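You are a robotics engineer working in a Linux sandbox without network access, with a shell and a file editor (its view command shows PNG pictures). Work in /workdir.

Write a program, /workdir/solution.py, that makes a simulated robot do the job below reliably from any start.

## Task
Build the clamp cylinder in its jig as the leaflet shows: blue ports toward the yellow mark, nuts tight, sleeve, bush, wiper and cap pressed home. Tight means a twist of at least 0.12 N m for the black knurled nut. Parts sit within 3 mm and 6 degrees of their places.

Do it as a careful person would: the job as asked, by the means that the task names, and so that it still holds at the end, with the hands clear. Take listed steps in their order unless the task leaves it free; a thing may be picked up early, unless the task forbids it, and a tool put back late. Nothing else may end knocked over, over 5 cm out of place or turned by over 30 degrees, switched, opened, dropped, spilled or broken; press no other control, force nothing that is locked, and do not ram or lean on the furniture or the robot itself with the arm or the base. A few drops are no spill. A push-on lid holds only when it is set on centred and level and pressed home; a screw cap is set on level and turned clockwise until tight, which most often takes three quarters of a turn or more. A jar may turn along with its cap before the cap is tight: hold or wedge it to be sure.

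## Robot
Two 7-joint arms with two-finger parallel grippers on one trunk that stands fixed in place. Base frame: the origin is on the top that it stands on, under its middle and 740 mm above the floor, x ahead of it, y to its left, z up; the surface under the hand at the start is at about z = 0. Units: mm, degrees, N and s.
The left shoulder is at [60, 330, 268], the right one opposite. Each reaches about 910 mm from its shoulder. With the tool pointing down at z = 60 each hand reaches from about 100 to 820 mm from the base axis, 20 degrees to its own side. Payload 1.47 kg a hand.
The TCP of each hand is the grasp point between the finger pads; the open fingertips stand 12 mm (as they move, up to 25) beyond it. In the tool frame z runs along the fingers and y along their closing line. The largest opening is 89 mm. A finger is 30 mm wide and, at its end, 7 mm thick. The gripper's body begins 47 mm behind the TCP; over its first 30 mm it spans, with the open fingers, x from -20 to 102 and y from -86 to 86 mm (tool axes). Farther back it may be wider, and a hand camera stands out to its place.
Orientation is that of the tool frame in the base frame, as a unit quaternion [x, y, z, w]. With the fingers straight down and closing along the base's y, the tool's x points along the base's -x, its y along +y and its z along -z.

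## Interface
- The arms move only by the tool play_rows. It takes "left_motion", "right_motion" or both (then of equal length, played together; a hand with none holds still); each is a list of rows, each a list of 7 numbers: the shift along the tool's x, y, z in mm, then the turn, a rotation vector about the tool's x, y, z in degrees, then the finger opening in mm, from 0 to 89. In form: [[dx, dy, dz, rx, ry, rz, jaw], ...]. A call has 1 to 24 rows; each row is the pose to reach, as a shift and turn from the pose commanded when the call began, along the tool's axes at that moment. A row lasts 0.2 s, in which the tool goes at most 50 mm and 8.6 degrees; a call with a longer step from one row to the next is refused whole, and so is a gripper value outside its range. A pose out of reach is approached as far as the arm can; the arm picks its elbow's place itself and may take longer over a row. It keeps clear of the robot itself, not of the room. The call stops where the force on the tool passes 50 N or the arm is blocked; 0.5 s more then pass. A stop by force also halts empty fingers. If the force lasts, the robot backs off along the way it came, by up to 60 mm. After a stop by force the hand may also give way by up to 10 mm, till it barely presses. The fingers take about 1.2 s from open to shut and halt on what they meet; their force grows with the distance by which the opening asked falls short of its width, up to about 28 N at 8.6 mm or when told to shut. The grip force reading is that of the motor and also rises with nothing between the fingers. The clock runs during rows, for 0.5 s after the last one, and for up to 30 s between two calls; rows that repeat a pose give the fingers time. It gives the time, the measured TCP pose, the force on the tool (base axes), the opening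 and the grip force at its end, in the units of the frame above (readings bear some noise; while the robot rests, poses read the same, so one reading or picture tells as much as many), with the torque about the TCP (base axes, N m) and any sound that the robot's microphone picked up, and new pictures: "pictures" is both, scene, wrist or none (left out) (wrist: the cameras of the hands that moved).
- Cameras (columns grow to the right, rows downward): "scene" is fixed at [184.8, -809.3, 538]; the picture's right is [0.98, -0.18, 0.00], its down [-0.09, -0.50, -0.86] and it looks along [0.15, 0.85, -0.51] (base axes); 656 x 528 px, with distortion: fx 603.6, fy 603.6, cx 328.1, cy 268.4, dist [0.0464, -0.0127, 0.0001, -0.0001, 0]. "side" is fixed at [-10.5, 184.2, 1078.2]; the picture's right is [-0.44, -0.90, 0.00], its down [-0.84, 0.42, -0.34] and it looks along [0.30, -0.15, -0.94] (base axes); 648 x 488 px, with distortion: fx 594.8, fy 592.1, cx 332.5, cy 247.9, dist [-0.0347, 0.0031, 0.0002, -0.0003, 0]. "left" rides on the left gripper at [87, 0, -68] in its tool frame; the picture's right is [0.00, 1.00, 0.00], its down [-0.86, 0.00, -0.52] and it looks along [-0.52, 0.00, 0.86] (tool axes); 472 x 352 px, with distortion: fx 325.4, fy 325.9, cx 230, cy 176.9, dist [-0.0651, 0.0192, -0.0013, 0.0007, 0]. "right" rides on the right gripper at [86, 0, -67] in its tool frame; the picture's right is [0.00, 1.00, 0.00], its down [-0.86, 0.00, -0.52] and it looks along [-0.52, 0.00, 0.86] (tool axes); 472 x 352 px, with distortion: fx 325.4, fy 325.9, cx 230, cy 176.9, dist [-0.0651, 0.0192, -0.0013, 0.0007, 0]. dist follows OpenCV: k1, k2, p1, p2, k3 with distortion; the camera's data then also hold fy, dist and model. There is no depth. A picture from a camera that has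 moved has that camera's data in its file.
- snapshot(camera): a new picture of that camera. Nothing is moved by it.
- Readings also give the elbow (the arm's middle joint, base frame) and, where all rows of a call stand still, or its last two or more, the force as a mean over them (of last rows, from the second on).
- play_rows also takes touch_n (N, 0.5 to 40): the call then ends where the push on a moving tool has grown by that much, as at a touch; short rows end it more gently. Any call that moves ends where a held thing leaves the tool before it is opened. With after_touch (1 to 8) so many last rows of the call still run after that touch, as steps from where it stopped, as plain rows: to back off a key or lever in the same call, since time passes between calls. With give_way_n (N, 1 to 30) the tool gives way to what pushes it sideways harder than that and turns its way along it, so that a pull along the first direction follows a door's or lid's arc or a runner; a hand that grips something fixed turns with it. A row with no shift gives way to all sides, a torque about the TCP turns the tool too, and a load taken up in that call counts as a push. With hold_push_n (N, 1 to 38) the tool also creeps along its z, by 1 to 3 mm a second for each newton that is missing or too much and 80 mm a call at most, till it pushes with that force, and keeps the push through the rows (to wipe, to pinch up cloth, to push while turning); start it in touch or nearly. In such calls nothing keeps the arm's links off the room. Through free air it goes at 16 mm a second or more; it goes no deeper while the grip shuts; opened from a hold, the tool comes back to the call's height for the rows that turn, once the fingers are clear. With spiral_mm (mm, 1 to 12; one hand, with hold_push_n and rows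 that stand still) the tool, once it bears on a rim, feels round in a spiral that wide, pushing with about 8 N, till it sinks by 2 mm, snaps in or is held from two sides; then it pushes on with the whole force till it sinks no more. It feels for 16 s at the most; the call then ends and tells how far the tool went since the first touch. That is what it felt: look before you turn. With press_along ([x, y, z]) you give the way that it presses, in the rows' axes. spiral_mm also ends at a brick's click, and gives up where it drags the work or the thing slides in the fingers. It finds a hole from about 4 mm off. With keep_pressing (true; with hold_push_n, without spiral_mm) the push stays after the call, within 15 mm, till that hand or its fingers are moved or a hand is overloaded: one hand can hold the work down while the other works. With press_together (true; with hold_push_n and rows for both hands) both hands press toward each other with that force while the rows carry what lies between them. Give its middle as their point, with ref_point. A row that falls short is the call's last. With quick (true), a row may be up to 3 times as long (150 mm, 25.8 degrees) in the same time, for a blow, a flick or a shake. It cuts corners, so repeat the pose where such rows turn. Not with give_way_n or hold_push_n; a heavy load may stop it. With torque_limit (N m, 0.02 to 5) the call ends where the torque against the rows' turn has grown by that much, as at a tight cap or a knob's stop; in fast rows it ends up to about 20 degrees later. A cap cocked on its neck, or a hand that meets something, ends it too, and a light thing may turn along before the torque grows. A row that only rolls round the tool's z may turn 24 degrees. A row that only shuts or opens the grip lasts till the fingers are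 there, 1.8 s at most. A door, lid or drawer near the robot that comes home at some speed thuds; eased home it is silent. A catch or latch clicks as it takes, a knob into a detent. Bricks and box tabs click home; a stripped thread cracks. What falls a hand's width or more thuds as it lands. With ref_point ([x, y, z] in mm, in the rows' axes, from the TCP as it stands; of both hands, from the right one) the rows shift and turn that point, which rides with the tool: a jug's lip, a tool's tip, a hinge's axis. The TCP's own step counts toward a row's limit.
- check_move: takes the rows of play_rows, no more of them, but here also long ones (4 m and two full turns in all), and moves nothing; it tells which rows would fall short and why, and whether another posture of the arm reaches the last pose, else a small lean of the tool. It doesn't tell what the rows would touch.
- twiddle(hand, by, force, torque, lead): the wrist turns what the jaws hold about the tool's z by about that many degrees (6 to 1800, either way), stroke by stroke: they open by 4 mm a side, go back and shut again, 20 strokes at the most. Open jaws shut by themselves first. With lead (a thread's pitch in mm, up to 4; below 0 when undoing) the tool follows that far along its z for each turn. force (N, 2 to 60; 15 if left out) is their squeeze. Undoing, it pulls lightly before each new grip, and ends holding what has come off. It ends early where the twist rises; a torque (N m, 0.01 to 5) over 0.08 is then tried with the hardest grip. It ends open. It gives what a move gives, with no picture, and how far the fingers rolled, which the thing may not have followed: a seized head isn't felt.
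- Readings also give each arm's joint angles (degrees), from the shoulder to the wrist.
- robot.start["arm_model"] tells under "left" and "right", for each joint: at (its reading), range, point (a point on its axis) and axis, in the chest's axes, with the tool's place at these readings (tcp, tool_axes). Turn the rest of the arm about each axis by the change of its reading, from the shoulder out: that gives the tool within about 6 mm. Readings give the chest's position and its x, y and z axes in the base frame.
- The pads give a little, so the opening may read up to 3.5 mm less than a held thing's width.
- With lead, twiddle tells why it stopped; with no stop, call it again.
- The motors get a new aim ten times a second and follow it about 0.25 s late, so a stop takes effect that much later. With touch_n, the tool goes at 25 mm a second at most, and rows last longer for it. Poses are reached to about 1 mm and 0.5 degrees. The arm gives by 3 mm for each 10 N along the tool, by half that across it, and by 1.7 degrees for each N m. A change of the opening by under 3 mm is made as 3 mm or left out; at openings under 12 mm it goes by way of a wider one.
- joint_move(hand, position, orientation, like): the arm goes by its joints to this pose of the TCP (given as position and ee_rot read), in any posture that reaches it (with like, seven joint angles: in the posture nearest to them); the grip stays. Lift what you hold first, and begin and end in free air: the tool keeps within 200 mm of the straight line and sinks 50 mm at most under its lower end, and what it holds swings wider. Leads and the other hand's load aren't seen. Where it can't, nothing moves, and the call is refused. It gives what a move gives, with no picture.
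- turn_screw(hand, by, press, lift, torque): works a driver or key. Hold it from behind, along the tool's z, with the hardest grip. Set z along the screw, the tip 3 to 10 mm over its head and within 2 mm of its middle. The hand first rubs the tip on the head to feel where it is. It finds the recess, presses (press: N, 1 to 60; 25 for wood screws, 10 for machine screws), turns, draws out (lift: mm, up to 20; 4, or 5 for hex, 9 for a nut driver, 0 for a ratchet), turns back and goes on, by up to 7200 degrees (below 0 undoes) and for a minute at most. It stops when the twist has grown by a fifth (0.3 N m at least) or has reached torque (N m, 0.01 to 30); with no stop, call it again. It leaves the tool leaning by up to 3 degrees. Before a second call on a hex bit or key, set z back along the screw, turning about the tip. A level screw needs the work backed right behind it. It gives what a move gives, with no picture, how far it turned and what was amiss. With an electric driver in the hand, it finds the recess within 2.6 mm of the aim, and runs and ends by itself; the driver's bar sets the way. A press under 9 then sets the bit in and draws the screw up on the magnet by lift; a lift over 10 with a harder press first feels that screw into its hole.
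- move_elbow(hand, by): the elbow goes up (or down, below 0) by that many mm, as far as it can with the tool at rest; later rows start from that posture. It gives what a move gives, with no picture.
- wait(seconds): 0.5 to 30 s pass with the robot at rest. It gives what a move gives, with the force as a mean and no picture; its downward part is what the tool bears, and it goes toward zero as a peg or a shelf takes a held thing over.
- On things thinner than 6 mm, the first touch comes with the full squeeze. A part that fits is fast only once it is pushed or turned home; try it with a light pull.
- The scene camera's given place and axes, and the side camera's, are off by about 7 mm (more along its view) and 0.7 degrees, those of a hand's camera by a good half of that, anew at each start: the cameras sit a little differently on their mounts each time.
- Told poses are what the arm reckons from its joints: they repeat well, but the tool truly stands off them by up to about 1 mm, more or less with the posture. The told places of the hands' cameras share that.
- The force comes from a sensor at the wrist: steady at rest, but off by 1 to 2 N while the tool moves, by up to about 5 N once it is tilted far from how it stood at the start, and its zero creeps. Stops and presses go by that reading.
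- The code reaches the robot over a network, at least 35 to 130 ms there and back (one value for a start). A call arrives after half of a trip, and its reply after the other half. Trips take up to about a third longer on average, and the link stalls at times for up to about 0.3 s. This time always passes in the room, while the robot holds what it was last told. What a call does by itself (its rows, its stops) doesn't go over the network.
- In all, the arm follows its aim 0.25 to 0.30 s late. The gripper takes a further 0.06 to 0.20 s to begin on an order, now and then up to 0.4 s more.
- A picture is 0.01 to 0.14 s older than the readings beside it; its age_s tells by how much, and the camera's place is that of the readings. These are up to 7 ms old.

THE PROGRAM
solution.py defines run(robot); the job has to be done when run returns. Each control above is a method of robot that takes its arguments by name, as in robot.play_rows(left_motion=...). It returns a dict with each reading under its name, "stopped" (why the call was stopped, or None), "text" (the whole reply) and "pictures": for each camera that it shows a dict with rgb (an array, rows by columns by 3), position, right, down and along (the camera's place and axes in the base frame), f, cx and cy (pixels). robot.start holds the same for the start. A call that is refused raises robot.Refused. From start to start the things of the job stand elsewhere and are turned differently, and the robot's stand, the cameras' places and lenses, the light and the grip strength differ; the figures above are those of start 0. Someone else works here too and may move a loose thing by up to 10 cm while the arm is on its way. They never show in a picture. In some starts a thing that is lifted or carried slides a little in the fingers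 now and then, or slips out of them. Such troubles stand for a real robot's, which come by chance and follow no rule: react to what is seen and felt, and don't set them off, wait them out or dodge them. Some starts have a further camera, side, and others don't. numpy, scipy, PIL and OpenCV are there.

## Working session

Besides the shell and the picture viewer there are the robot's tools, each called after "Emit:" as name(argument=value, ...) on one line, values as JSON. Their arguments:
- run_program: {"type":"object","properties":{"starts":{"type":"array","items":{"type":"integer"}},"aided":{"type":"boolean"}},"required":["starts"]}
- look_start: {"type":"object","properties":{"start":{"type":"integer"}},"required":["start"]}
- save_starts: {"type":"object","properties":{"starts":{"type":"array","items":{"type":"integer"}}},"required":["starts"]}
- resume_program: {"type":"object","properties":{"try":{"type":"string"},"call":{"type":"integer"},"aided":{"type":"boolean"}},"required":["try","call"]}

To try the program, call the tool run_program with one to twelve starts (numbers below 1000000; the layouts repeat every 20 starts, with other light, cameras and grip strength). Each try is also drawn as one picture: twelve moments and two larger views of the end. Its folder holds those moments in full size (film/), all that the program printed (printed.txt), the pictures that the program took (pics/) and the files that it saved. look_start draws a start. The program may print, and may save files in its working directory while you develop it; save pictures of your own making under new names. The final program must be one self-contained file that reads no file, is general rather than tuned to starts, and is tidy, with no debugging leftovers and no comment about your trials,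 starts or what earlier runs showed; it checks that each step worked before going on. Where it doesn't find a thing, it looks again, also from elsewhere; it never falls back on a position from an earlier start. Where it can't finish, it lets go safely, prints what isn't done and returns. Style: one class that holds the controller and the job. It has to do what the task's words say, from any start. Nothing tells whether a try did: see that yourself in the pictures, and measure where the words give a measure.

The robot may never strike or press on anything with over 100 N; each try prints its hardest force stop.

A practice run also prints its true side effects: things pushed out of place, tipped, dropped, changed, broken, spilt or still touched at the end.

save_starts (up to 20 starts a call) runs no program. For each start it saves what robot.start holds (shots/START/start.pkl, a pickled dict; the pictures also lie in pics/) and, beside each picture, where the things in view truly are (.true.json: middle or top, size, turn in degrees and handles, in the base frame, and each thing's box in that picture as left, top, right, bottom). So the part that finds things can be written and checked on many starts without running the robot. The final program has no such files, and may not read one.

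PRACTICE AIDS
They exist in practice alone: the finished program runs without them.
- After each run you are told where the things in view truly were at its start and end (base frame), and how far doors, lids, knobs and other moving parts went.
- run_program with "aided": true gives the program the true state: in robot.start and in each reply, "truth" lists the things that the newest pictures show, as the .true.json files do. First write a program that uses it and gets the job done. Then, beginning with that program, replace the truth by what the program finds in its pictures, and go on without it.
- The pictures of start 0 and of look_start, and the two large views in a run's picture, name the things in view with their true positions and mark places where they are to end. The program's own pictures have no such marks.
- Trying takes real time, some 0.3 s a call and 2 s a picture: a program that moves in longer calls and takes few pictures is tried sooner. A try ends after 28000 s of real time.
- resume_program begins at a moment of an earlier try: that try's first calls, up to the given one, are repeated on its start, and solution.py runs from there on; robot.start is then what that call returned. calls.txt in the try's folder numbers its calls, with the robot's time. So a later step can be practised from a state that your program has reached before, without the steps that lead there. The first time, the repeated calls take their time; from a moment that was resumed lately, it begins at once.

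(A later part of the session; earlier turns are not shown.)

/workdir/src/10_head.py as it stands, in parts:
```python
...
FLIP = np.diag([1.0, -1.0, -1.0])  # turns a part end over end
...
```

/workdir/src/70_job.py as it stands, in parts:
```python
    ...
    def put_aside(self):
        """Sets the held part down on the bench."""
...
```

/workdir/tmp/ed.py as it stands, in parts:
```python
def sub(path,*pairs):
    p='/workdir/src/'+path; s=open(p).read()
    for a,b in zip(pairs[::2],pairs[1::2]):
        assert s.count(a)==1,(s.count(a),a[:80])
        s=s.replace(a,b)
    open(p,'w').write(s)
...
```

```bash
cd /workdir && cat src/70_job.py
```

```text
    # ------------------------------------------------------------ keeping track of the bench

    def arm_bases(self):
        return ([prism(self.arms[hand].point[0], 0, 0, 0, 68, 0, 60) for hand in HANDS]
                + [prism(self.arms[hand].point[0], 0, 0, 0, 60, 0, 200) for hand in HANDS]
                + [prism((20, 0), 0, 0, 0, 58, 0, 200)])

    def things(self, without=None):
        """The solids of everything that stands on the bench."""
        parts = [part for part in self.loose + self.built if part is not without]
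        return self.furniture.floors + self.furniture.solids + [s for part in parts for s in solids_of(part)]

    def obstacles(self, without=None):
        return self.things(without) + self.arm_bases()

    def missing(self):
        """How many parts of each name have not been located."""
        known = [part.name for part in self.loose + self.built + [self.held] if part and part is not self.unseen]
        return {name: kind.count - known.count(name) for name, kind in PARTS.items()}

    def add_parts(self, views, window=None, earlier_views=(), least=0.0):
        """Takes note of the missing parts that the views show; doubtful ones get a closer look."""
        wanted, has_fallen = self.missing(), window is not None
        # A part may have fallen onto a ring, so rings are left out only where they could be taken for it.
        known = [part for part in self.loose if not PARTS[part.name].is_ring
                 or any(map(wanted.get, (part.name, "nut", TAKEN_FOR.get(part.name))))]
        known = self.arm_bases() + [solid for part in known + self.built for solid in solids_of(part)]
        found = find_parts(views, wanted, self.furniture, known, window, earlier_views)
        found = [part for part in found if part.quality > least]
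        for part in found:
            part.at_start, part.views = not has_fallen, best_views(views, part.position) * has_fallen
            settled = refit(best_views(views, part.position), part, self.furniture.floors)
            if settled.match > part.match - 0.15:
                part.position, part.axes = settled.position, settled.axes
        self.loose += found
        for part in found:
            if part.quality < 0.95 or has_fallen:
                view = self.look_closer(part)
                if view and not self.measure(part, view):
                    self.loose.remove(part)
                    self.furniture.spots.append(prism(part.position, 0, 0, 0, 4, *[part.position[2]] * 2))

    def look_closer(self, part):
        """A close picture of a part, from another side than the last one."""
        seen_from = bearing(part.position - part.views[-1].origin) if part.views else 90 * len(part.failures)
        return (self.look_at(part.position, 240, leans=(0, 15, -15), yaws=seen_from + np.arange(60, 301, 15))
                or self.look_at(part.position, 280, leans=(15, 0, 31, -15, -30, 50)))

    def take_stock(self):
        self.views = self.survey()
        self.furniture = find_furniture(self.views, self.jig)
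        plan = Plan(self.views, (100, -600), (700, 600), 5.0)
        self.bare = plan.points[ndimage.uniform_filter(plan.layer("wood", 0), 9) > 0.9]
        self.add_parts(self.views)
        self.search(self.jig.middle, lambda: not any(self.missing().values()))
        for part in self.loose:
            self.first_places[part.name] += solids_of(part)

    def search(self, near, satisfied, earlier_views=()):
        """Looks for missing parts from more and more places, round a point first.

        Only a clear sighting ends the search early; without one, the likeliest of all is taken.
        """
        spots = [self.on_jig(x, y) for x in (-250, -60, 130, 320) for y in range(-600, 601, 200)]
        spots = [at_height(near, 0)] * 2 + sorted(spots, key=lambda spot: apart(spot, near))
        views = []
        for k, spot in enumerate(spot for spot in spots if spot[0] > 0):
            if satisfied():
                return
            side = np.arange(0, 180, 15) + 180 * (k % 2)
            view = (self.look_at(spot, 330, leans=(15, 31, 0, -15), yaws=side)
                    or self.look_at(spot, 440, leans=(0, 15, 31, -15, 50)))
            if view:
                views.append(view)
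                self.add_parts(views[-4:], (spot[:2] - 260, spot[:2] + 260), earlier_views, 0.9)
        if views and not satisfied():
            self.add_parts(views, BENCH, earlier_views)

    def look_for(self, part):
        """Looks for a part that has gone astray. What looked like it at the start, in another place, is not it."""
        earlier_views = copies(self.views)
        hide_solids(earlier_views, self.first_places[part.name], 6)
        self.search(part.position, lambda: not self.missing()[part.name], earlier_views)

    def measure(self, part, view, may_be_hidden=False):
        """Refines a loose part's pose from a close view; tells whether it is there."""
        views, floors = copies([view]), self.furniture.floors
        corners = np.vstack([corners for corners, _ in outlines_of(part.name, lie_of(part.axes))])
        if may_be_hidden and not np.all(in_picture(view, project(view, part.position + corners @ part.axes.T))):
            return True
        hide_solids(views, self.furniture.spots[:6], 1.0)
        found = refit(views, part, floors)
        lie, doubt, other = lie_of(part.axes), 0.15, None
        least = 0.13 if part.name == "piston rod" and not lie else 0.3
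        way = "either" if "either" in PARTS[part.name].patterns else "upright" if lie else "fallen"
        if (part.views or way == "either" or found.match < least + 0.1) and not may_be_hidden:
            yaw = bearing(part.axes[:, 0 if lie else 2])
            other = settle(part.views[-2:] + views, part.name, way, part.position, yaw, floors, True)
            if other and other.match > found.match + (-doubt if part.views else doubt):
                found = other
        if found.match < least or found.seen < 12:
            return may_be_hidden
        if abs(found.axes[:, 2] @ part.axes[:, 2]) < 0.7:
            part.oriented, part.either_end = False, part.name in EITHER_END
        elif found.axes[:, 2] @ part.axes[:, 2] < 0 and -1 not in PARTS[part.name].outlines:
            found.axes = found.axes @ FLIP
        part.position, part.axes = found.position, found.axes
        if part.views or found is other:
            part.views = part.views + views
        return True

    def orient(self, part):
        """Turns a part's axes toward a cover's port, or the cap's open end; tells whether that was found."""
        kind = PARTS[part.name]
        if part.oriented or not (kind.period or part.name == "cap"):
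            return True
        views = list(part.views or self.views * part.at_start)
        turns = ([turn_z(90 * quarter) for quarter in range(4)] if kind.period
                 else [np.eye(3), FLIP])
        for attempt in range(len(turns) + 2):
            verdicts = [shows_mark(views, part, part.axes @ turn) for turn in turns]
            if True in verdicts or (verdicts.count(None) == 1 and (attempt or len(turns) == 2)):
                part.axes = part.axes @ turns[verdicts.index(True in verdicts or None)]
                part.oriented = True
                break
            unseen = [turn for turn, verdict in zip(turns, verdicts) if verdict is None] or turns
            middle, normal = marked_face(part, part.axes @ unseen[attempt % len(unseen)])
            view = self.look_at(middle, 230, leans=(0, -15, 15, -30), yaws=bearing(-normal) + np.arange(-45, 46, 15))
            if view and not self.measure(part, view):
                self.lose_sight_of(part)
                break
            views += [view] if view else []
        return part.oriented

    # ------------------------------------------------------------ planning

    def free_seats(self, step):
        """The step's part as it can come to sit; a cover's x runs through its port."""
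        taken = [part.corner for part in self.built]
        corners = [at for at in map(tuple, TIE_RODS) if at not in taken] if step.name == "nut" else [(0, 0, 0)]
        return [Record(name=step.name, position=self.on_jig(*corner) + UP * (step.foot + PARTS[step.name].height / 2),
                       axes=turn_z(self.jig.yaw + 180), corner=corner) for corner in corners]

    def seen_by(self, hand, point):
        """A point of the jig as that hand finds it."""
        return point + self.jig_by[hand] - self.jig.middle

    def ways_to_seat(self, held, step, without=None):
        """The ways to let go of the held part over its place in the cylinder."""
        releases = []
        for seat in self.free_seats(step):
            if PARTS[step.name].period:
                frames = [seat.axes @ held.axes.T]
            else:
                frames = [frame for end in ((1, -1) if held.either_end else (1,))
                          for frame in frames_for(held, end, self.jig.yaw + np.arange(0, 360, 15))]
            for release in list_releases(held, frames, seat.position, self.obstacles(without), step.drops,
                                         SNUG if held is self.held else TIGHT):
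                release.seat = seat
                releases.append(release)
        return releases

    def spot_costs(self, name, lie, near, without=None):
        """How ill each bare point of the bench suits a part: it wants room round it, and both hands near."""
        kind, solids = PARTS[name], self.obstacles(without)[1:]
        room = np.minimum(distances(self.bare, solids).min(1), np.linalg.norm(self.bare - self.jig.middle, axis=1) - 90)
        room = room - max(kind.radius, 0 if lie else kind.height / 2)
        shoulders = np.array([self.arms[hand].point[0] for hand in HANDS])
        spans = np.linalg.norm(self.bare[:, None] - shoulders, axis=2)
        costs = (np.maximum(75 - room, 0) / 20 + np.linalg.norm(self.bare - near, axis=1) / 400
                 + np.maximum(spans.max(1) - 620, 0) / 150 + np.maximum(300 - spans.min(1), 0) / 50)
        return np.where(room < 15, np.inf, costs)

    def ways_to_drag(self, part):
        """The ways to draw a part that lies on the bench itself to a better place nearby."""
        paths = self.bare - at_height(part.position, 0)
        costs = self.spot_costs(part.name, lie_of(part.axes), part.position, part)
        costs[(np.linalg.norm(paths, axis=1) > 170) | (np.linalg.norm(paths, axis=1) < 30)] = np.inf
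        sectors, drags = np.degrees(np.arctan2(paths[:, 1], paths[:, 0])) // 10, []
        for sector in np.unique(sectors[np.isfinite(costs)]) if lowest_point(part) < 5 else ():
            best = np.where(sectors == sector, costs, np.inf).argmin()
            for drag in list_drags(part, paths[best], self.obstacles(part)):
                drag.cost += costs[best]
                drags.append(drag)
        return drags

    def ways_aside(self, held, lie, near, without=None):
        """The ways to set the held part down with that lie on a free piece of the bench."""
        kind, costs = PARTS[held.name], self.spot_costs(held.name, lie, near, without)
        places, releases = [], []
        for _ in range(4):
            spot = self.bare[costs.argmin()]
            places.append((spot + UP * (kind.height / 2 if lie else kind.radius), costs.min()))
            costs[np.linalg.norm(self.bare - spot, axis=1) < 70] = np.inf
        if kind.is_ring and lie < 0:  # only up on its bar can it be taken at a slant, to be turned over
            places = [(np.array([x, y, (low + high) / 2]), 0) for x, y, *_, low, high in self.first_places[held.name]]
        for middle, cost in places:
            for release in list_releases(held, frames_for(held, lie, range(0, 360, 30)), middle,
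                                         self.obstacles(without), (0, 2, 5, 8, 11),
                                         SNUG if held is self.held else TIGHT):
                release.cost += cost
                releases.append(release)
        return releases

    def in_reach(self, hand, stations, without=None):
        """The stations that the hand reaches, each with its posture and whole cost, the best first."""
        if not stations:
            return []
        costs, postures = reach_costs(self.arms[hand], stations, self.things(without))
        options = [Record(**{**vars(station), "hand": hand, "posture": posture, "cost": station.cost + cost})
                   for station, cost, posture in zip(stations, costs, postures) if np.isfinite(station.cost + cost)]
        return sorted(options, key=lambda option: option.cost)

    def choose_grasp(self, part, onward, spare=False):
        """The best grasp of a part from which `onward(held)` has a way to go on; None if there is none."""
        distinct = {}
        for grasp in list_grasps(part, self.furniture.floors, self.obstacles(part), spare):
            distinct.setdefault((grasp.yaw, grasp.lean, grasp.aside), grasp)
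        grasps = [grasp for hand in HANDS for grasp in self.in_reach(hand, list(distinct.values()), part)]
        for grasp in grasps:
            grasp.cost += self.doubt(grasp.hand, grasp.posture)
            grasp.cost += sum(0.7 * (hand == grasp.hand) + 3 * (abs(wrap(yaw - grasp.yaw)) < 20 and lean == grasp.lean)
                              for hand, yaw, lean in part.failures)
        best, least, onward_costs = None, np.inf, {}
        round_and_upright = abs(part.axes[2, 2]) > 0.99 and not PARTS[part.name].period
        for grasp in sorted(grasps, key=lambda grasp: grasp.cost):
            if best and grasp.cost > least - min(onward_costs.values()) + 1:
                break
            key = (grasp.hand, grasp.lean, grasp.aside, 0 if round_and_upright else grasp.yaw)
            if key not in onward_costs:
                held = held_as(part, grasp.position, grasp.axes, grasp.closed)
                onward_costs[key] = min([release.cost + self.doubt(grasp.hand, release.posture)
                                         for release in self.in_reach(grasp.hand, onward(held), part)] + [np.inf])
            if grasp.cost + onward_costs[key] < least:
                best, least = grasp, grasp.cost + onward_costs[key]
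        return best

    # ------------------------------------------------------------ picking and setting down

    def lose_sight_of(self, part):
        """Looks for a part that isn't where it was."""
        self.loose.remove(part)
        self.look_for(part)
        for other in self.loose:
            if other.name == part.name and apart(other.position, part.position) < 8:
                other.failures = part.failures

    def pick(self, part, grasp):
        """Takes a part, measuring it again on the way down; tells whether the hand holds it."""
        hand, point = grasp.hand, grip_point(part)
        near = max(40, max(solid[7] for solid in solids_of(part)) + 20 - point[2] + grasp.depth)
        lengthwise = 0 if lie_of(part.axes) and not is_askew(part) else 2
        planned_yaw, planned_rise = grasp.yaw - bearing(part.axes[:, lengthwise]), math.asin(0.999 * part.axes[2, 2])
< truncated lines 254-429 >
...f.loose:
                return False
            if grasp:
                return self.pick(part, grasp)
        if not any(map(self.move_aside, parts)) and not any(map(self.free_up, parts)):
            parts[0].failures.append(NO_GRASP)
            if self.is_still_there(parts[0]):
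                self.drag(parts[0])
        return False

    # ------------------------------------------------------------ putting parts in

    def lower(self, hand, goal, slack):
        """Lowers the held part, feeling round for the way where it is held up; gives how far above the goal it ends."""
        across = self.aim[hand][1][:, 1]
        ahead = np.cross(across, UP)
        centre, lowest, tries = np.array(goal), np.inf, 0
        target = centre
        while tries < len(FEELS):
            rest = self.force(hand)
            self.feel(hand, target)
            left = self.pose(hand)[0][2] - goal[2]
            if left < slack:
                break
            if left < lowest - 3:
                centre, lowest, tries = target, left, 0
            push = at_height(self.force(hand) - rest, 0)
            if np.linalg.norm(push) > 2 and tries < 4:
                target = target + 0.7 * unit(push)
            else:
                target = centre + FEELS[tries][0] * ahead + FEELS[tries][1] * across
            tries += 1
            self.shift(hand, UP * 3)
            self.move(hand, at_height(target, self.aim[hand][0][2]))
        return left

    def insert(self, step):
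        """Puts the held part into its place and lets go; gives its seat, or None where it had to be put aside."""
        held, hand = self.held, self.held.hand
        rise = step.entry - step.foot
        release = self.go_over(self.in_reach(hand, self.ways_to_seat(held, step)), lambda way: rise + 22 - way.drop)
        if release is None:
            return self.put_aside()
        if (release.axes @ held.axes)[2, 2] < 0:
            held.axes, held.lie = held.axes @ FLIP, -held.lie
        self.follow_slide()
        seat = release.seat
        axes = squared(release.axes, held, seat)
        home = self.seen_by(hand, seat.position) - axes @ held.position
        self.move(hand, home + UP * (rise + 5), axes, step=10)
        self.move(hand)
        rest = self.force(hand)
        left = self.lower(hand, home + UP * (release.drop - 2 * (release.drop == 0)), step.slack)
        # Only one end of a nut catches on the thread; the other slides down without bearing on it.
        wrong_end = step.name == "nut" and held.either_end and left < 2.3 and self.force(hand)[2] - rest[2] < 1.6
        if left >= step.slack or wrong_end:
            self.feel(hand, at_height(self.aim[hand][0], home[2] + rise + 5), 15.0, 6.0)
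            if wrong_end:
                held.axes, held.lie, held.either_end = held.axes @ FLIP, -held.lie, False
            return self.put_aside()
        self.let_go(release.opening)
        self.shift(hand, UP * 12, step=6)
        return seat

    def sight(self, step, seat):
        """The pose of a part in the cylinder; None where it shows there from no side."""
        sides = list(self.jig.yaw + np.arange(0, 360, 90))
        leans = (-15, 0, -25) if seat.name == "gasket" else (-35, -25, -15, 0)  # from low down the boss hides a gasket
        for attempt in range(3):
            view = None
            if PARTS[seat.name].period and attempt == 0:
                view = self.look_at(seat.position, 230, leans=leans, yaws=self.jig.yaw + np.arange(-45, 46, 15))
            view = view or self.look_at(seat.position, 230, leans=leans, yaws=sides)
            if view is None:
                break
            found = find_seated(view, step, self.seen_by(view.camera, seat.position), seat.axes)
            if found:
                return found
            sides.remove(min(sides, key=lambda yaw: abs(wrap(yaw - bearing(seat.position - view.origin)))))
        return None

    def nudge(self, ring, seat, attempt):
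        """Frees a ring that hangs askew on a boss by pushing its low side in with the slanted fingertips.

        On the rod's taller hub that side is also lifted, so that the other slips off, and then pressed down.
        """
        low, kind, is_gasket = bearing(ring.axes[:, 2]), PARTS[seat.name], seat.name == "gasket"
        level, poses = max(2.5 - attempt, 0) if is_gasket else -1.5, []
        for azimuth in self.jig.yaw + np.arange(0, 360, 90):
            corner = seat.position + (kind.radius + 6) * heading(azimuth) + UP * level
            poses += [(corner - axes @ [edge, 0, finger_reach(0)], axes, 0, (wrap(azimuth - low) / 25) ** 2)
                      for axes, edge in ((tool_axes(azimuth + 180, -30), -15), (tool_axes(azimuth, 30), 15))]
        station = self.station(poses)
        hand, inward = station.hand, -unit(at_height(station.position - seat.position, 0))
        self.feel(hand, station.position, 3.0)
        self.feel(hand, self.aim[hand][0] + 8.5 * inward, 2.0, 1.5)
        if not is_gasket:
            self.feel(hand, self.aim[hand][0] + 0.5 * inward + 6.5 * UP, 6.0, 1.5)
        self.shift(hand, -5 * inward, step=2.5)
        self.shift(hand, UP * 14, step=7)
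        if not is_gasket:
            self.feel(hand, station.position + 10.5 * inward + 20 * UP, 3.0)
            self.feel(hand, station.position + 10.5 * inward + 7 * UP, 3.0, 2.0)
        self.shift(hand, UP * 15, step=8)

    def sits(self, step, seat):
        """Looks at a part that has gone into the cylinder and levels it; tells whether it is in its place."""
        self.built.append(seat)
        for attempt in range(5):
            found = self.sight(step, seat)
            if found is None:
                self.unseen = seat
                self.look_for(seat)
                is_elsewhere, self.unseen = not self.missing()[seat.name], None
                if is_elsewhere:
                    self.built.remove(seat)
                else:
                    self.doubts.append(f"the {seat.name} was not seen in its place")
                return not is_elsewhere
            if found.amiss:
                self.built.remove(seat)
                self.loose.append(loose_part(seat.name, found.position, found.axes))
                if step.name == "nut" and found.position[2] < NUT_CAUGHT:
                    self.loose[-1].axes, self.loose[-1].either_end = found.axes @ FLIP, False
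                return False
            if found.tilt < 5 or step.pressed:
                return True
            self.nudge(found, seat, attempt)
        self.doubts.append(f"the {seat.name} did not lie flat")
        return True

    def seat_below(self, step, part):
        """The free seat over which a part has left the fingers, if there is one."""
        seats = [seat for seat in self.free_seats(step) if apart(seat.position, part.position) < 12]
        return seats[0] if seats and part.name == step.name else None

    # ------------------------------------------------------------ pressing and screwing

    def station(self, poses):
        """Brings whichever hand suits best over one of the (position, axes, opening, cost) poses; gives that one."""
        options = []
        for hand in HANDS:
            stations = [Record(position=self.seen_by(hand, position), axes=axes, opening=opening,
                               cost=cost + 0.5 * (hand in self.parked)) for position, axes, opening, cost in poses]
            for station in stations:
                gap = clearance(GRIPPER_BODY, station.position[None], station.axes[None], self.obstacles())
                station.cost += crowding(gap)[0]
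            options += self.in_reach(hand, stations)
        option = self.go_over(options, lambda option: max(30, 195 - option.position[2]))
        if option is None:
            raise Unfinished("the cylinder could not be reached")
        self.grip(option.hand, option.opening)
        return option

    def push_down(self, hand, force):
        """Presses straight down for a moment, giving way to the sides."""
        axes = self.aim[hand][1]
        self.call("play_rows", **{f"{hand}_motion": [[0, 0, 0, 0, 0, 0, self.jaw[hand]]] * 8}, hold_push_n=force,
                  press_along=(axes.T @ -UP).tolist(), give_way_n=1)

    def press_home(self, step, may_be_home):
        """Presses a part down with the fingertips; tells whether it has snapped in, now or as it was set on."""
        top, snaps = self.on_jig(0, 0, step.foot + PARTS[step.name].height + 1.2), self.snaps
        if step.name == "sleeve":
            frames = [tool_axes(self.jig.yaw + turn, -35) for turn in range(45, 360, 90)]
            poses = [(top - axes @ [14, 0, finger_reach(13.5) - 1], axes, 13.5, 0) for axes in frames]
        else:
            opening = 0 if step.name == "cap" else 14
            poses = [(top + UP * finger_reach(opening), tool_axes(self.jig.yaw + turn), opening, 0)
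                     for turn in range(0, 360, 90)]
        for _ in range(3):
            station = self.station(poses)
            hand = station.hand
            self.feel(hand, station.position + UP * 6, 3.0)
            self.feel(hand, station.position - UP * 4, 3.0, 1.5)
            for force in (10, 18, 26) if may_be_home else (10, 18, 26, 34):
                if self.snaps == snaps:
                    self.push_down(hand, force)
            self.aim[hand] = self.pose(hand)
            self.shift(hand, UP * 14, step=5)
            self.aim[hand] = self.pose(hand)
            self.grip(hand, station.opening + 10)
            self.feel(hand, self.aim[hand][0] + UP * 20, 6.0, 5.0)
            if self.snaps > snaps or may_be_home:
                return True
        return False

    def over_nut(self, nut, height):
        """Brings open fingers down round a nut whose middle is at that height; gives the hand."""
        tangent = bearing(nut.position - self.jig.middle)
        position = at_height(nut.position, height + 21)
        station = self.station([(position, tool_axes(tangent + turn), 22, 0) for turn in (0, 180)])
        if not self.feel(station.hand, station.position):
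            raise Unfinished("the fingers did not get round a nut")
        return station.hand

    def roll(self, hand, angle, **options):
        """Rolls the tool clockwise, following the thread."""
        position, axes = self.aim[hand]
        shares = np.arange(1, math.ceil(abs(angle) / 23.9) + 1) / math.ceil(abs(angle) / 23.9)
        return self.play(hand, [(position, axes @ turn_z(angle * share)) for share in shares], **options)

    def run_down(self, nut):
        """Spins a nut down until it nearly bears on the cover."""
        hand = self.over_nut(nut, NUT_CAUGHT)
        self.roll(hand, -60)
        stroke = ([[0, 0, 0, 0, 0, 0, 13]] + [[0, 0, k / 15, 0, 0, 24 * k, 13] for k in (1, 2, 3, 4, 5, 5)]
                  + [[0, 0, 1 / 3, 0, 0, 24 * k, 21] for k in (5, 4, 3, 2, 1, 0)])
        for _ in range(17):
            if self.call("play_rows", **{f"{hand}_motion": stroke}, torque_limit=0.08)["stopped"]:
                break
        self.aim[hand] = self.pose(hand)
        self.grip(hand, 22)
        self.shift(hand, UP * 25, step=10)

    def tighten(self, nut):
        """Turns a nut until the twist is well over what is asked; gives how far it still went."""
        hand, rolled = self.over_nut(nut, nut.position[2] + 0.5), 0
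        for _ in range(5):
            reply = self.call("twiddle", hand=hand, by=540, force=15, torque=TIGHT_TWIST + 0.08, lead=1)
            rolled += reply.get("fingers rolled", 0)
            if "torque asked for" in str(reply["stopped"]):
                break
        else:
            slipped_at = re.search(r"at about ([\d.]+) N m", str(reply["stopped"]))
            if not slipped_at or float(slipped_at[1]) < TIGHT_TWIST + 0.02:
                raise Unfinished("a nut did not get tight")
        self.aim[hand] = self.pose(hand)
        self.grip(hand, 22)
        self.shift(hand, UP * 25, step=10)
        return rolled

    def tighten_all(self):
        """Tightens the nuts crosswise, and goes round again as long as one of them gives."""
        nuts = [part for corner in TIE_RODS for part in self.built if part.corner == tuple(corner)]
        for _ in range(3):
            if max([self.tighten(nut) for nut in nuts]) < 40:
                return

    # ------------------------------------------------------------ the job

    def install(self, step):
        for _ in range(14):
            snaps = self.snaps
            try:
                seat = self.fetch(step) and self.insert(step)
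            except Lost:
                part = self.lost_part()
                seat = self.seat_below(step, part) or self.look_for(part)
            if not (seat and self.sits(step, seat)):
                continue
            if not step.pressed or self.press_home(step, self.snaps > snaps):
                break
            if step.name != "wiper":
                raise Unfinished(f"the {step.name} did not snap home")
            # The wiper's faces look alike, but it snaps in only one way up.
            self.built.remove(seat)
            self.loose.append(loose_part(seat.name, seat.position, seat.axes @ FLIP))
        else:
            raise Unfinished(f"the {step.name} could not be put in")
        if step.name == "nut":
            self.run_down(self.built[-1])
            if [part.name for part in self.built].count("nut") == 4:
                self.tighten_all()

    def build(self):
        self.take_stock()
        self.clear_jig()
        for step in STEPS:
            self.install(step)
            self.done += 1

    def let_go_safely(self):
        """Sets down what a hand still holds, if need be where it came from."""
        try:
            self.put_aside()
        except Unfinished:
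            held, hand = self.held, self.held.hand
            axes = self.aim[hand][1]
            self.rise(hand)
            self.move(hand, at_height(held.came_from - axes @ held.position, self.aim[hand][0][2]))
            self.feel(hand, at_height(self.aim[hand][0], 0))
            self.let_go(held.width + 10)

    def run(self):
        """Does the job, leaves the hands clear of it, and tells what is not done."""
        try:
            self.build()
        except Exception as reason:  # whatever it was, the hands still have to let go and clear off
            print(f"Stopped: {reason}. Not done: {', '.join(step.name for step in STEPS[self.done:])}.")
        try:
            if self.held:
                self.let_go_safely()
        except Lost:
            print(f"The {self.lost_part().name} slipped out of the fingers.")
        for hand in HANDS:
            self.park(hand)
        for doubt in self.doubts:
            print(f"In doubt: {doubt}.")
        if self.done == len(STEPS):
            print("The cylinder is built.")


def run(robot):
    CylinderBuilder(robot).run()
```

```bash
cd /workdir && sed -n 248,440p src/70_job.py
```

```text
    def pick(self, part, grasp):
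        """Takes a part, measuring it again on the way down; tells whether the hand holds it."""
        hand, point = grasp.hand, grip_point(part)
        near = max(40, max(solid[7] for solid in solids_of(part)) + 20 - point[2] + grasp.depth)
        lengthwise = 0 if lie_of(part.axes) and not is_askew(part) else 2
        planned_yaw, planned_rise = grasp.yaw - bearing(part.axes[:, lengthwise]), math.asin(0.999 * part.axes[2, 2])
        part.failures.append((hand, grasp.yaw, grasp.lean))
        for height in (near + 55, near):
            position, axes = grasp_pose(part, grasp)
            if height > near and grasp.lean < -20:
                view = self.look_at(point, 220, [hand], (0, -15, 15))
            elif height > near or grasp.lean < -20:
                if not self.come_down(hand, position + UP * height, axes, grasp.posture):
                    return False
                view = self.look(hand)
            else:
                self.jaw[hand] = grasp.opening
                self.move(hand, position + UP * height, axes, step=20)
                view = self.look(hand)
            if view and not self.measure(part, view, grasp.lean < -20 and height == near):
                self.lose_sight_of(part)
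                return False
            yaw, grasp.yaw = grasp.yaw, planned_yaw + bearing(part.axes[:, lengthwise])
            if (np.linalg.norm(grip_point(part) - point) > 6 or abs(wrap(grasp.yaw - yaw)) > 20
                    or abs(math.asin(0.999 * part.axes[2, 2]) - planned_rise) > 0.15):
                part.failures.pop()
                return False
        position, axes = grasp_pose(part, grasp)
        self.grip(hand, grasp.opening)
        self.move(hand, position + UP * 25, axes, step=10)
        swing = finger_reach(grasp.closed) - finger_reach(grasp.opening)
        self.feel(hand, position - UP * grasp.flat * (swing + 4), 3.0 if grasp.flat else 5.0)
        if self.pose(hand)[0][2] - position[2] > (0 if grasp.flat else 2.5):
            return False
        if grasp.flat:
            self.move(hand, self.pose(hand)[0] + UP * (0.3 + swing / 2))
        _, width, _, squeeze = grip_for(part)
        self.grip(hand, squeeze)
        self.move(hand)
        if not (squeeze + 0.5 if part.name == "gasket" else width - 6) < self.opening(hand) < grasp.width + 2.5:
            self.grip(hand, grasp.opening + 6)
            return False
        self.held = held_as(part, *self.pose(hand), self.opening(hand))
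        self.held.position[1] = 0
        vars(self.held).update(hand=hand, oriented=part.oriented, came_from=part.position, lie=lie_of(part.axes))
        self.loose.remove(part)
        self.held.first_seen = self.see_held()
        self.shift(hand, UP * 15, step=8)
        return True

    def see_held(self):
        """The pose in which the hand's camera sees a cover that hangs along the fingers; None for any other part."""
        held = self.held
        if not PARTS[held.name].period or held.axes[2, 2] > -0.8:
            return None
        guess = getattr(held, "first_seen", None) or held
        found = fit([in_tool_frame(self.look(held.hand))], outlines_of(held.name, 1), guess.position, guess.axes,
                    (2, 0.5, 3, 1, 3, 3), (14, 7, 3, 2))
        return found if found.match > 0.45 else None

    def follow_slide(self):
        """Takes account of how far the held part has slid in the fingers since it was gripped."""
        held, before = self.held, self.held.first_seen
        now = before and self.see_held()
        if now:
            turn = Rotation.from_matrix(now.axes @ before.axes.T)
            if np.linalg.norm(now.position - before.position) > 3 or turn.magnitude() > 0.045:
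                held.position, held.axes = held.position + now.position - before.position, turn.as_matrix() @ held.axes
                held.first_seen = now

    def lost_part(self):
        """Gives the part that has left the fingers, at the place where it did."""
        held, self.held = self.held, None
        position, axes = self.pose(held.hand)
        return loose_part(held.name, position + axes @ held.position, axes @ held.axes)

    def let_go(self, opening):
        """Opens the hand; gives the part at the place where it was let go."""
        held, part = self.held, self.lost_part()
        part.either_end, part.oriented = held.either_end, held.oriented
        self.grip(held.hand, opening)
        self.move(held.hand)
        return part

    def put_aside(self):
        """Sets the held part down on the bench."""
        held, hand = self.held, self.held.hand
        for lie in next_lies(held.name, held.lie):
            release = self.go_over(self.in_reach(hand, self.ways_aside(held, lie, held.came_from)), lambda _: 20)
            if release:
                break
        else:
            raise Unfinished(f"no free place was found for the {held.name}")
        self.feel(hand, release.position - UP * 1.5, 3.0)
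        part = self.let_go(release.opening)
        part.position, part.axes = laid_down(part, self.furniture.floors)
        self.loose.append(part)
        self.shift(hand, UP * 20, step=10)

    def grasp_to_move(self, part):
        grasps = (self.choose_grasp(part, lambda held: self.ways_aside(held, lie, part.position, part), spare=True)
                  for lie in next_lies(part.name, lie_of(part.axes)))
        return next(filter(None, grasps), None)

    def move_aside(self, part):
        """Moves a loose part to a free place; tells whether there was a way to try it."""
        grasp = self.grasp_to_move(part)
        try:
            if grasp and self.pick(part, grasp):
                self.put_aside()
        except Lost:
            self.look_for(self.lost_part())
        return grasp is not None

    def free_up(self, part):
        """Moves a neighbour that keeps the hand off a part; tells whether there was one."""
        for other in sorted(self.loose, key=lambda other: apart(other.position, part.position)):
            if other is not part and apart(other.position, part.position) < 150:
                self.loose.remove(other)
                helps = self.grasp_to_move(part)
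                self.loose.append(other)
                if helps and self.move_aside(other):
                    return True
        return False

    def is_still_there(self, part):
        """Takes another look at a loose part, and looks for it if it has gone."""
        view = self.look_closer(part)
        if view and not self.measure(part, view):
            self.lose_sight_of(part)
        return part in self.loose

    def drag(self, part):
        """Draws a part that no grasp fits out into the open."""
        drags = self.ways_to_drag(part)
        drag = self.go_over([drag for hand in HANDS for drag in self.in_reach(hand, drags, part)], lambda _: 130)
        if drag is None:
            return
        self.grip(drag.hand, 0)
        self.move(drag.hand, drag.position + UP * 45, step=20)
        self.feel(drag.hand, drag.position - UP, 3.0)
        self.shift(drag.hand, drag.path - UP * 0.5, step=5, touch_n=12)
        self.shift(drag.hand, UP * 40, step=10)
        part.position = part.position + drag.path / 2
        self.lose_sight_of(part)

    def shielded(self, part):
        """Whether the cylinder would cover a loose part, or leave no easy way to take it."""
        if distances(self.jig.middle, solids_of(part)).min() < 62:
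            return True
        if part.name == "end cover" or apart(part.position, self.jig.middle) > 200:
            return False
        fixed = self.furniture.floors + self.furniture.solids + self.arm_bases()
        built = prism(self.jig.middle, self.jig.yaw, 29, 29, 2, 0, 159)
        grasps = list_grasps(part, self.furniture.floors, fixed + [built])
        return not any(option.cost < 3 for hand in HANDS for option in self.in_reach(hand, grasps[:150], part))

    def clear_jig(self):
        """Takes away the parts that lie on the jig or so near that the cylinder would shield them."""
        judged = {}
        for _ in range(24):
            judged.update({part: self.shielded(part) for part in self.loose if part not in judged})
            in_the_way = sorted((part for part in self.loose if judged[part] and len(part.failures) < 4),
                                key=lambda part: (len(part.failures), -part.position[2]))
            if not any(map(self.move_aside, in_the_way)) and not any(map(self.free_up, in_the_way)):
                break
        if any(distances(self.jig.middle, solids_of(part)).min() < 43 for part in self.loose):
            raise Unfinished("the jig could not be cleared")

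    def fetch(self, step):
        """Gets the step's part into a hand so that it can be put in; tells whether that is done."""
        if not any(part.name == step.name for part in self.loose):
            self.search(self.jig.middle, lambda: any(part.name == step.name for part in self.loose))
        parts = sorted((part for part in self.loose if part.name == step.name),
                       key=lambda part: (len(part.failures), part.either_end, apart(part.position, self.jig.middle)))
        if not parts:
            raise Unfinished(f"the {step.name} was not found")
        for part in parts:
            if PARTS[part.name].period and lie_of(part.axes) < 1:
                continue
            grasp = self.orient(part) and self.choose_grasp(part, lambda held: self.ways_to_seat(held, step, part))
            if part not in self.loose:
                return False
            if grasp:
                return self.pick(part, grasp)
        if not any(map(self.move_aside, parts)) and not any(map(self.free_up, parts)):
            parts[0].failures.append(NO_GRASP)
            if self.is_still_there(parts[0]):
                self.drag(parts[0])
        return False

    # ------------------------------------------------------------ putting parts in
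```

```bash
cd /workdir && cat src/60_class.py; cat tmp/ed.py; cat build.py
```

```text
class Unfinished(Exception):
    """A step that could not be done."""


class Lost(Exception):
    """The part has left the fingers."""


class CylinderBuilder:
    """The controller of both arms, and the job."""

    def __init__(self, robot):
        self.robot = robot
        self.state = dict(robot.start)
        self.arms = {hand: self.arm_model(hand) for hand in HANDS}
        self.aim = {hand: self.pose(hand) for hand in HANDS}
        self.jaw = dict.fromkeys(HANDS, OPEN)
        self.parked = set()
        self.refused = {hand: np.zeros((0, 7)) for hand in HANDS}  # postures that an arm did not get to
        self.mount = {hand: np.zeros(6) for hand in HANDS}
        self.balance = {}
        self.jig = None
        self.jig_by = {}  # the jig's middle as each hand's camera sees it
        self.views = []  # the first pictures of the bench
        self.first_places = {name: [] for name in PARTS}  # the solids of the parts as they lay then
        self.furniture = Record(floors=[], solids=[], spots=[], leaflets=[])
        self.bare = np.zeros((0, 3))  # points at which the bench was seen to be bare
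        self.loose, self.built, self.held = [], [], None
        self.unseen = None  # a part that did not show in the cylinder and is being looked for
        self.snaps, self.done, self.doubts = 0, 0, []

    def arm_model(self, hand):
        model = self.robot.start["arm_model"][hand]
        return Record(at=np.array(model["at"]), range=np.array(model["range"]),
                      point=np.array(model["point"]), axis=np.array([unit(a) for a in model["axis"]]),
                      tcp=np.array(model["tcp"]), tool=np.array(model["tool_axes"]).T,
                      chest=np.array(self.robot.start["chest position"]))

    # ------------------------------------------------------------ readings

    def call(self, control, **arguments):
        reply = getattr(self.robot, control)(**arguments)
        self.state.update(reply)
        self.snaps += "snap" in str(reply.get("heard", ""))
        held = self.held
        if held and ("left the tool" in str(reply["stopped"]) or self.opening(held.hand) < held.width - 4):
            self.aim[held.hand] = self.pose(held.hand)
            raise Lost
        return reply

    def pose(self, hand):
        return (np.array(self.state[f"{hand}_position"], float),
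                Rotation.from_quat(self.state[f"{hand}_ee_rot"]).as_matrix())

    def force(self, hand):
        return np.array(self.state[f"{hand}_force"], float)

    def opening(self, hand):
        return self.state[f"{hand}_grip_width"]

    # ------------------------------------------------------------ motion

    def play(self, hand, poses, **options):
        """Takes the tool through the poses; tells whether it got to the last one."""
        for first in range(0, len(poses), 24):
            batch = poses[first:first + 24]
            origin, axes = self.aim[hand]
            rows = [[*(axes.T @ (p - origin)).tolist(),
                     *Rotation.from_matrix(axes.T @ r).as_rotvec(degrees=True).tolist(), self.jaw[hand]]
                    for p, r in batch]
            reply = self.call("play_rows", **{f"{hand}_motion": rows}, **options)
            position, reached = self.pose(hand)
            miss = Rotation.from_matrix(reached.T @ batch[-1][1]).magnitude()
            slack = 6 + np.linalg.norm(self.force(hand))
            if reply["stopped"] or np.linalg.norm(position - batch[-1][0]) > slack or miss > 0.07:
                self.aim[hand] = (position, batch[-1][1] if miss < 0.015 else reached)
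                return False
            self.aim[hand] = batch[-1]
        return True

    def move(self, hand, position=None, axes=None, step=40.0, **options):
        """A straight move, `step` mm to the row."""
        start, start_axes = self.aim[hand]
        shift = np.zeros(3) if position is None else np.asarray(position, float) - start
        turn = np.zeros(3) if axes is None else Rotation.from_matrix(start_axes.T @ axes).as_rotvec()
        count = max(1, math.ceil(np.linalg.norm(shift) / step), math.ceil(np.linalg.norm(turn) / 0.14))
        shares = np.arange(1, count + 1) / count
        return self.play(hand, [(start + s * shift, start_axes @ Rotation.from_rotvec(s * turn).as_matrix())
                                for s in shares], **options)

    def shift(self, hand, by, **options):
        return self.move(hand, self.aim[hand][0] + by, **options)

    def feel(self, hand, position, limit=4.0, step=4.0):
        """A slow move that ends at a touch; tells whether the way was free."""
        rest = self.force(hand)
        for _ in range(6):
            if self.move(hand, position, step=step, touch_n=limit):
                return np.linalg.norm(self.force(hand) - rest) < limit + 1
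            if not self.state["stopped"]:
                break
            self.shift(hand, min(1.0, np.linalg.norm(position - self.aim[hand][0]))
                       * unit(position - self.aim[hand][0]))
            if np.linalg.norm(self.force(hand) - rest) > min(0.5 * limit, 2.0):
                break
        return False

    def grip(self, hand, opening):
        self.jaw[hand] = float(np.clip(opening, 0, OPEN))
        self.move(hand)

    def posture(self, hand):
        return np.array(self.state[f"{hand}_joint angles"], float)

    def carried(self, hand):
        """Points on the hand and on what it holds, in the tool frame."""
        points = gripper_points(self.jaw[hand])
        if self.held and self.held.hand == hand:
            kind = PARTS[self.held.name]
            hull = cylinder(1.4 * kind.radius, -kind.height / 2, kind.height / 2, 12)
            points = np.vstack([points, hull @ self.held.axes.T + self.held.position])
        return points

    def high_over(self, hand, position, axes, posture):
        """A place over the given one from which the arm can swing across everything, and its posture."""
        tallest = max([130] + [solid[7] for part in self.loose + self.built for solid in solids_of(part)])
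        height = max(position[2], tallest + 55 - (self.carried(hand) @ axes[2]).min())
        inward = heading(bearing(self.arms[hand].point[0] - position))
        tops = np.array([at_height(position, height) + pull * inward for pull in (0, 30, 60, 100, 150, -60)])
        angles, costs, _ = postures_for(self.arms[hand], tops, np.array([axes] * len(tops)), [posture] * len(tops))
        first = np.argmax(np.isfinite(costs))
        return tops[first], angles[first]

    def rise(self, hand):
        position, axes = self.aim[hand]
        top, _ = self.high_over(hand, position, axes, self.posture(hand))
        if apart(top, position) > 1:
            self.move(hand, at_height(position, min(top[2], position[2] + 80)))
        if top[2] > position[2] + 1:
            self.move(hand, top)

    def joint_move(self, hand, position, axes, posture):
        try:
            self.call("joint_move", hand=hand, position=np.asarray(position, float).tolist(),
                      orientation=Rotation.from_matrix(axes).as_quat().tolist(), like=posture.tolist())
        except self.robot.Refused:
            return False
        arrived = np.linalg.norm(self.pose(hand)[0] - position) < 5
        self.aim[hand] = (np.asarray(position, float), axes) if arrived else self.pose(hand)
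        return arrived

    def swing(self, hand, position, axes, posture, detours=2):
        """A move by the joints high over the bench, by a detour where the direct way is not open."""
        arm = self.arms[hand]
        path = np.linspace(self.posture(hand), posture, 17)
        _, _, places, frames = forward_kinematics(arm, path)
        gaps = clearance(self.carried(hand), places, frames, self.obstacles(), 30)
        if gaps.min() >= min(gaps[0], gaps[-1], 25) - 2 and self.joint_move(hand, position, axes, posture):
            return True
        if detours == 0:
            return False
        out = places[8] - at_height(arm.point[0], places[8, 2])
        via = at_height(arm.point[0], max(places[8, 2], 360)) + unit(out) * np.clip(np.linalg.norm(out), 300, 440)
        angles, costs, _ = inverse_kinematics(arm, via[None], frames[8:9], path[8:9])
        via, angles = (via, angles[0]) if np.isfinite(costs[0]) else (places[8], path[8])
        return (self.swing(hand, via, frames[8], angles, detours - 1)
                and self.swing(hand, position, axes, posture, detours - 1))

    def come_down(self, hand, position, axes, posture):
        """Brings the tool to a pose from above; tells whether it got there."""
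        other = HANDS[1 - HANDS.index(hand)]
        if other not in self.parked:
            self.park(other)
        self.parked.discard(hand)
        self.rise(hand)
        top, high_posture = self.high_over(hand, position, axes, posture)
        if self.swing(hand, top, axes, high_posture) and (np.linalg.norm(top - position) < 1
                                                          or self.move(hand, position)):
            return True
        self.refused[hand] = np.vstack([self.refused[hand], posture])
        return False

    def doubt(self, hand, posture):
        """An extra cost for a posture like those that the arm did not get to."""
        return 4 * ramp(np.abs(self.refused[hand] - posture).max(1), 60, 15).sum()

    def go_over(self, options, height):
        """Brings a hand to `height(option)` over the best option that it gets to; gives that one, or None."""
        options = list(options)
        for _ in range(min(len(options), 6)):
            option = min(options, key=lambda option: option.cost + self.doubt(option.hand, option.posture))
            options.remove(option)
            if self.come_down(option.hand, option.position + UP * height(option), option.axes, option.posture):
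                return option
        return None

    def park(self, hand):
        """Takes a hand out of the way, high up at its own side."""
        self.rise(hand)
        arm = self.arms[hand]
        side = np.sign(arm.point[0, 1])
        for azimuth in (50, 30, 70, 10):
            position = at_height(arm.point[0], 330) + 320 * heading(side * azimuth)
            axes = tool_axes(side * (azimuth + 60))
            if self.swing(hand, position, axes, inverse_kinematics(arm, position[None], axes[None])[0][0]):
                break
        self.parked.add(hand)

    # ------------------------------------------------------------ looking

    def view_of(self, picture, camera):
        """A picture, colour-balanced and with its camera's true place."""
        view = make_view(picture, camera)
        colour = bench_colour(view)
        if colour is not None:
            tint = self.balance.get(camera, WOOD / colour)
            self.balance[camera] = (tint * WOOD.sum() / (tint @ colour)).astype(np.float32)
        view.image *= self.balance.get(camera, 1.0)
        if camera in HANDS:
            view.tool, view.opening = self.pose(camera), self.opening(camera)
            view.told_origin = view.tool[0] + view.tool[1] @ CAMERA_PLACE
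            remount(view, self.mount[camera])
        view.blocked = finger_mask(view)
        return view

    def look(self, camera):
        return self.view_of(self.robot.snapshot(camera=camera)["pictures"][camera], camera)

    def look_at(self, point, distance, hands=HANDS, leans=(31, 15, 0, -15), yaws=None):
        """A picture of the point from about that far, by whichever hand and turn suits best."""
        options = []
        for hand in hands:
            turns = [(yaw, lean) for yaw in (range(0, 360, 15) if yaws is None else yaws) for lean in leans]
            frames = np.array([tool_axes(*turn) for turn in turns])
            positions = point - frames @ (CAMERA_PLACE + distance * CAMERA_AIM)
            angles, costs, _ = postures_for(self.arms[hand], positions, frames)
            costs += np.abs(angles - self.posture(hand)).max(1) / 300 + 0.3 * (hand in self.parked)
            costs[clearance(gripper_points(OPEN), positions, frames, self.obstacles(), 30) < 25] = np.inf
            costs += [abs(lean - leans[0]) / 40 for _, lean in turns]
            options += [Record(hand=hand, cost=cost, position=position, axes=axes, posture=posture)
                        for cost, position, axes, posture in zip(costs, positions, frames, angles) if np.isfinite(cost)]
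        option = self.go_over(options, lambda _: 0)
        if option is None:
            return None
        if self.jaw[option.hand] < OPEN:
            self.grip(option.hand, OPEN)
        return self.look(option.hand)

    def find_jig(self):
        """The jig's rough place, from the pictures of the start or else by searching the bench."""
        sightings = [spot_jig(self.view_of(picture, camera))
                     for camera, picture in self.robot.start["pictures"].items()]
        places = [(380, 100), (380, -150), (380, 350), (600, 0), (380, -400), (200, 0)]
        while True:
            score, middle, yaw = max(sightings, key=lambda s: s[0])
            if score > 0.6:
                view = self.look_at(at_height(middle, JIG_TOP), 380)
                score, middle, yaw = spot_jig(view) if view else (0, None, None)
                if score > 0.7:
                    self.jig = Record(middle=middle, yaw=yaw)
                    return view
            if not places:
                raise Unfinished("the jig was not found")
            view = self.look_at(at_height(places.pop(0), 0), 430)
            sightings = [spot_jig(view) if view else (0, None, None)]

    def on_jig(self, x, y, z=0.0):
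        """A point given in the jig's own axes; the yellow mark lies toward its -x."""
        return self.jig.middle + turn_z(self.jig.yaw) @ [x, y, z]

    def survey(self):
        """Pictures of the whole bench round the jig, and closer ones of the jig by each hand."""
        views = [self.find_jig()]
        spots = [self.on_jig(x, y) for x in (-140, 110) for y in (-340, -115, 115, 340)]
        for hand in sorted(HANDS, key=lambda h: h in self.parked):
            shoulder, other = (self.arms[h].point[0] for h in (hand, HANDS[1 - HANDS.index(hand)]))
            base_yaw = bearing(self.jig.middle - shoulder) + np.sign(shoulder[1]) * 95
            for turn, lean, distance in ((-45, 0, 290), (0, 31, 280), (45, 10, 290)):
                views.append(self.look_at(self.on_jig(-10, 0, JIG_TOP), distance, [hand], (lean, lean - 10),
                                          base_yaw + turn + np.array([0, 10, -10])))
            own = [spot for spot in spots if apart(spot, shoulder) <= apart(spot, other)]
            for spot in sorted(own, key=lambda s: abs(s[1] - self.jig.middle[1])):
                views.append(self.look_at(spot, 420, [hand]) or self.look_at(spot, 520))
        views = [view for view in views if view]
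        found = [calibrate([view for view in views if view.camera == hand], self.jig) for hand in HANDS]
        self.mount = {hand: mount for hand, (mount, _, _) in zip(HANDS, found)}
        self.jig_by = {hand: middle for hand, (_, middle, _) in zip(HANDS, found)}
        self.jig = Record(middle=(found[0][1] + found[1][1]) / 2, yaw=(found[0][2] + found[1][2]) / 2)
        return views

def sub(path,*pairs):
    p='/workdir/src/'+path; s=open(p).read()
    for a,b in zip(pairs[::2],pairs[1::2]):
        assert s.count(a)==1,(s.count(a),a[:80])
        s=s.replace(a,b)
    open(p,'w').write(s)
def block(path,start,end,new):
    """replace from start marker up to (not incl.) end marker"""
    p='/workdir/src/'+path; s=open(p).read()
    assert s.count(start)==1,(s.count(start),start)
    i=s.index(start); j=len(s) if end is None else s.index(end,i+len(start))
    open(p,'w').write(s[:i]+new+s[j:])
import sys,glob
src=''.join(open(f).read() for f in sorted(glob.glob('/workdir/src/*.py')))
open('/workdir/work.py','w').write(src)
if len(sys.argv)>1: src+='\n\n'+open('/workdir/devaid.py').read()+'\n\n'+open(sys.argv[1]).read()
open('/workdir/solution.py','w').write(src)
compile(src,'solution.py','exec')
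print(len(src.splitlines()),'lines')
```

```bash
cd /workdir/tmp && python3 - <<'E'
from ed import sub
sub('70_job.py',
"        for _ in range(14):\n            snaps","        for _ in range(24):\n            snaps",
"""                held.axes, held.lie, held.either_end = held.axes @ FLIP, -held.lie, False
            return self.put_aside()""",
"""                held.axes, held.lie, held.either_end = held.axes @ FLIP, -held.lie, False
            held.oriented = False
            return self.put_aside()""")
E
cd /workdir && grep -n "def loose_part" -A12 src/*.py && grep -n "oriented" src/*.py && python3 build.py && python3 tmp/lint.py
```

```text
src/45_parts.py:146:def loose_part(name, position, axes):
src/45_parts.py-147-    """A part outside the cylinder. `views` gathers the pictures of one that may rest in any way."""
src/45_parts.py-148-    return Record(name=name, position=position, axes=axes, either_end=name in EITHER_END, oriented=False,
src/45_parts.py-149-                  at_start=False, views=[], failures=[])
src/45_parts.py-150-
src/45_parts.py-151-
src/45_parts.py-152-def lie_of(axes):
src/45_parts.py-153-    """1 for a part that stands upright, -1 for one upside down, 0 for one that lies."""
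src/45_parts.py-154-    return int(np.sign(axes[2, 2])) if abs(axes[2, 2]) > 0.8 else 0
src/45_parts.py-155-
src/45_parts.py-156-
src/45_parts.py-157-def is_askew(part):
src/45_parts.py-158-    """Whether a ring leans on something."""
src/45_parts.py:148:    return Record(name=name, position=position, axes=axes, either_end=name in EITHER_END, oriented=False,
src/70_job.py:104:            part.oriented, part.either_end = False, part.name in EITHER_END
src/70_job.py:115:        if part.oriented or not (kind.period or part.name == "cap"):
src/70_job.py:124:                part.oriented = True
src/70_job.py:133:        return part.oriented
src/70_job.py:292:        vars(self.held).update(hand=hand, oriented=part.oriented, came_from=part.position, lie=lie_of(part.axes))
src/70_job.py:327:        part.either_end, part.oriented = held.either_end, held.oriented
src/70_job.py:488:            held.oriented = False
2334 lines
undefined set()
self.? set()
unused set() set()
long []
```

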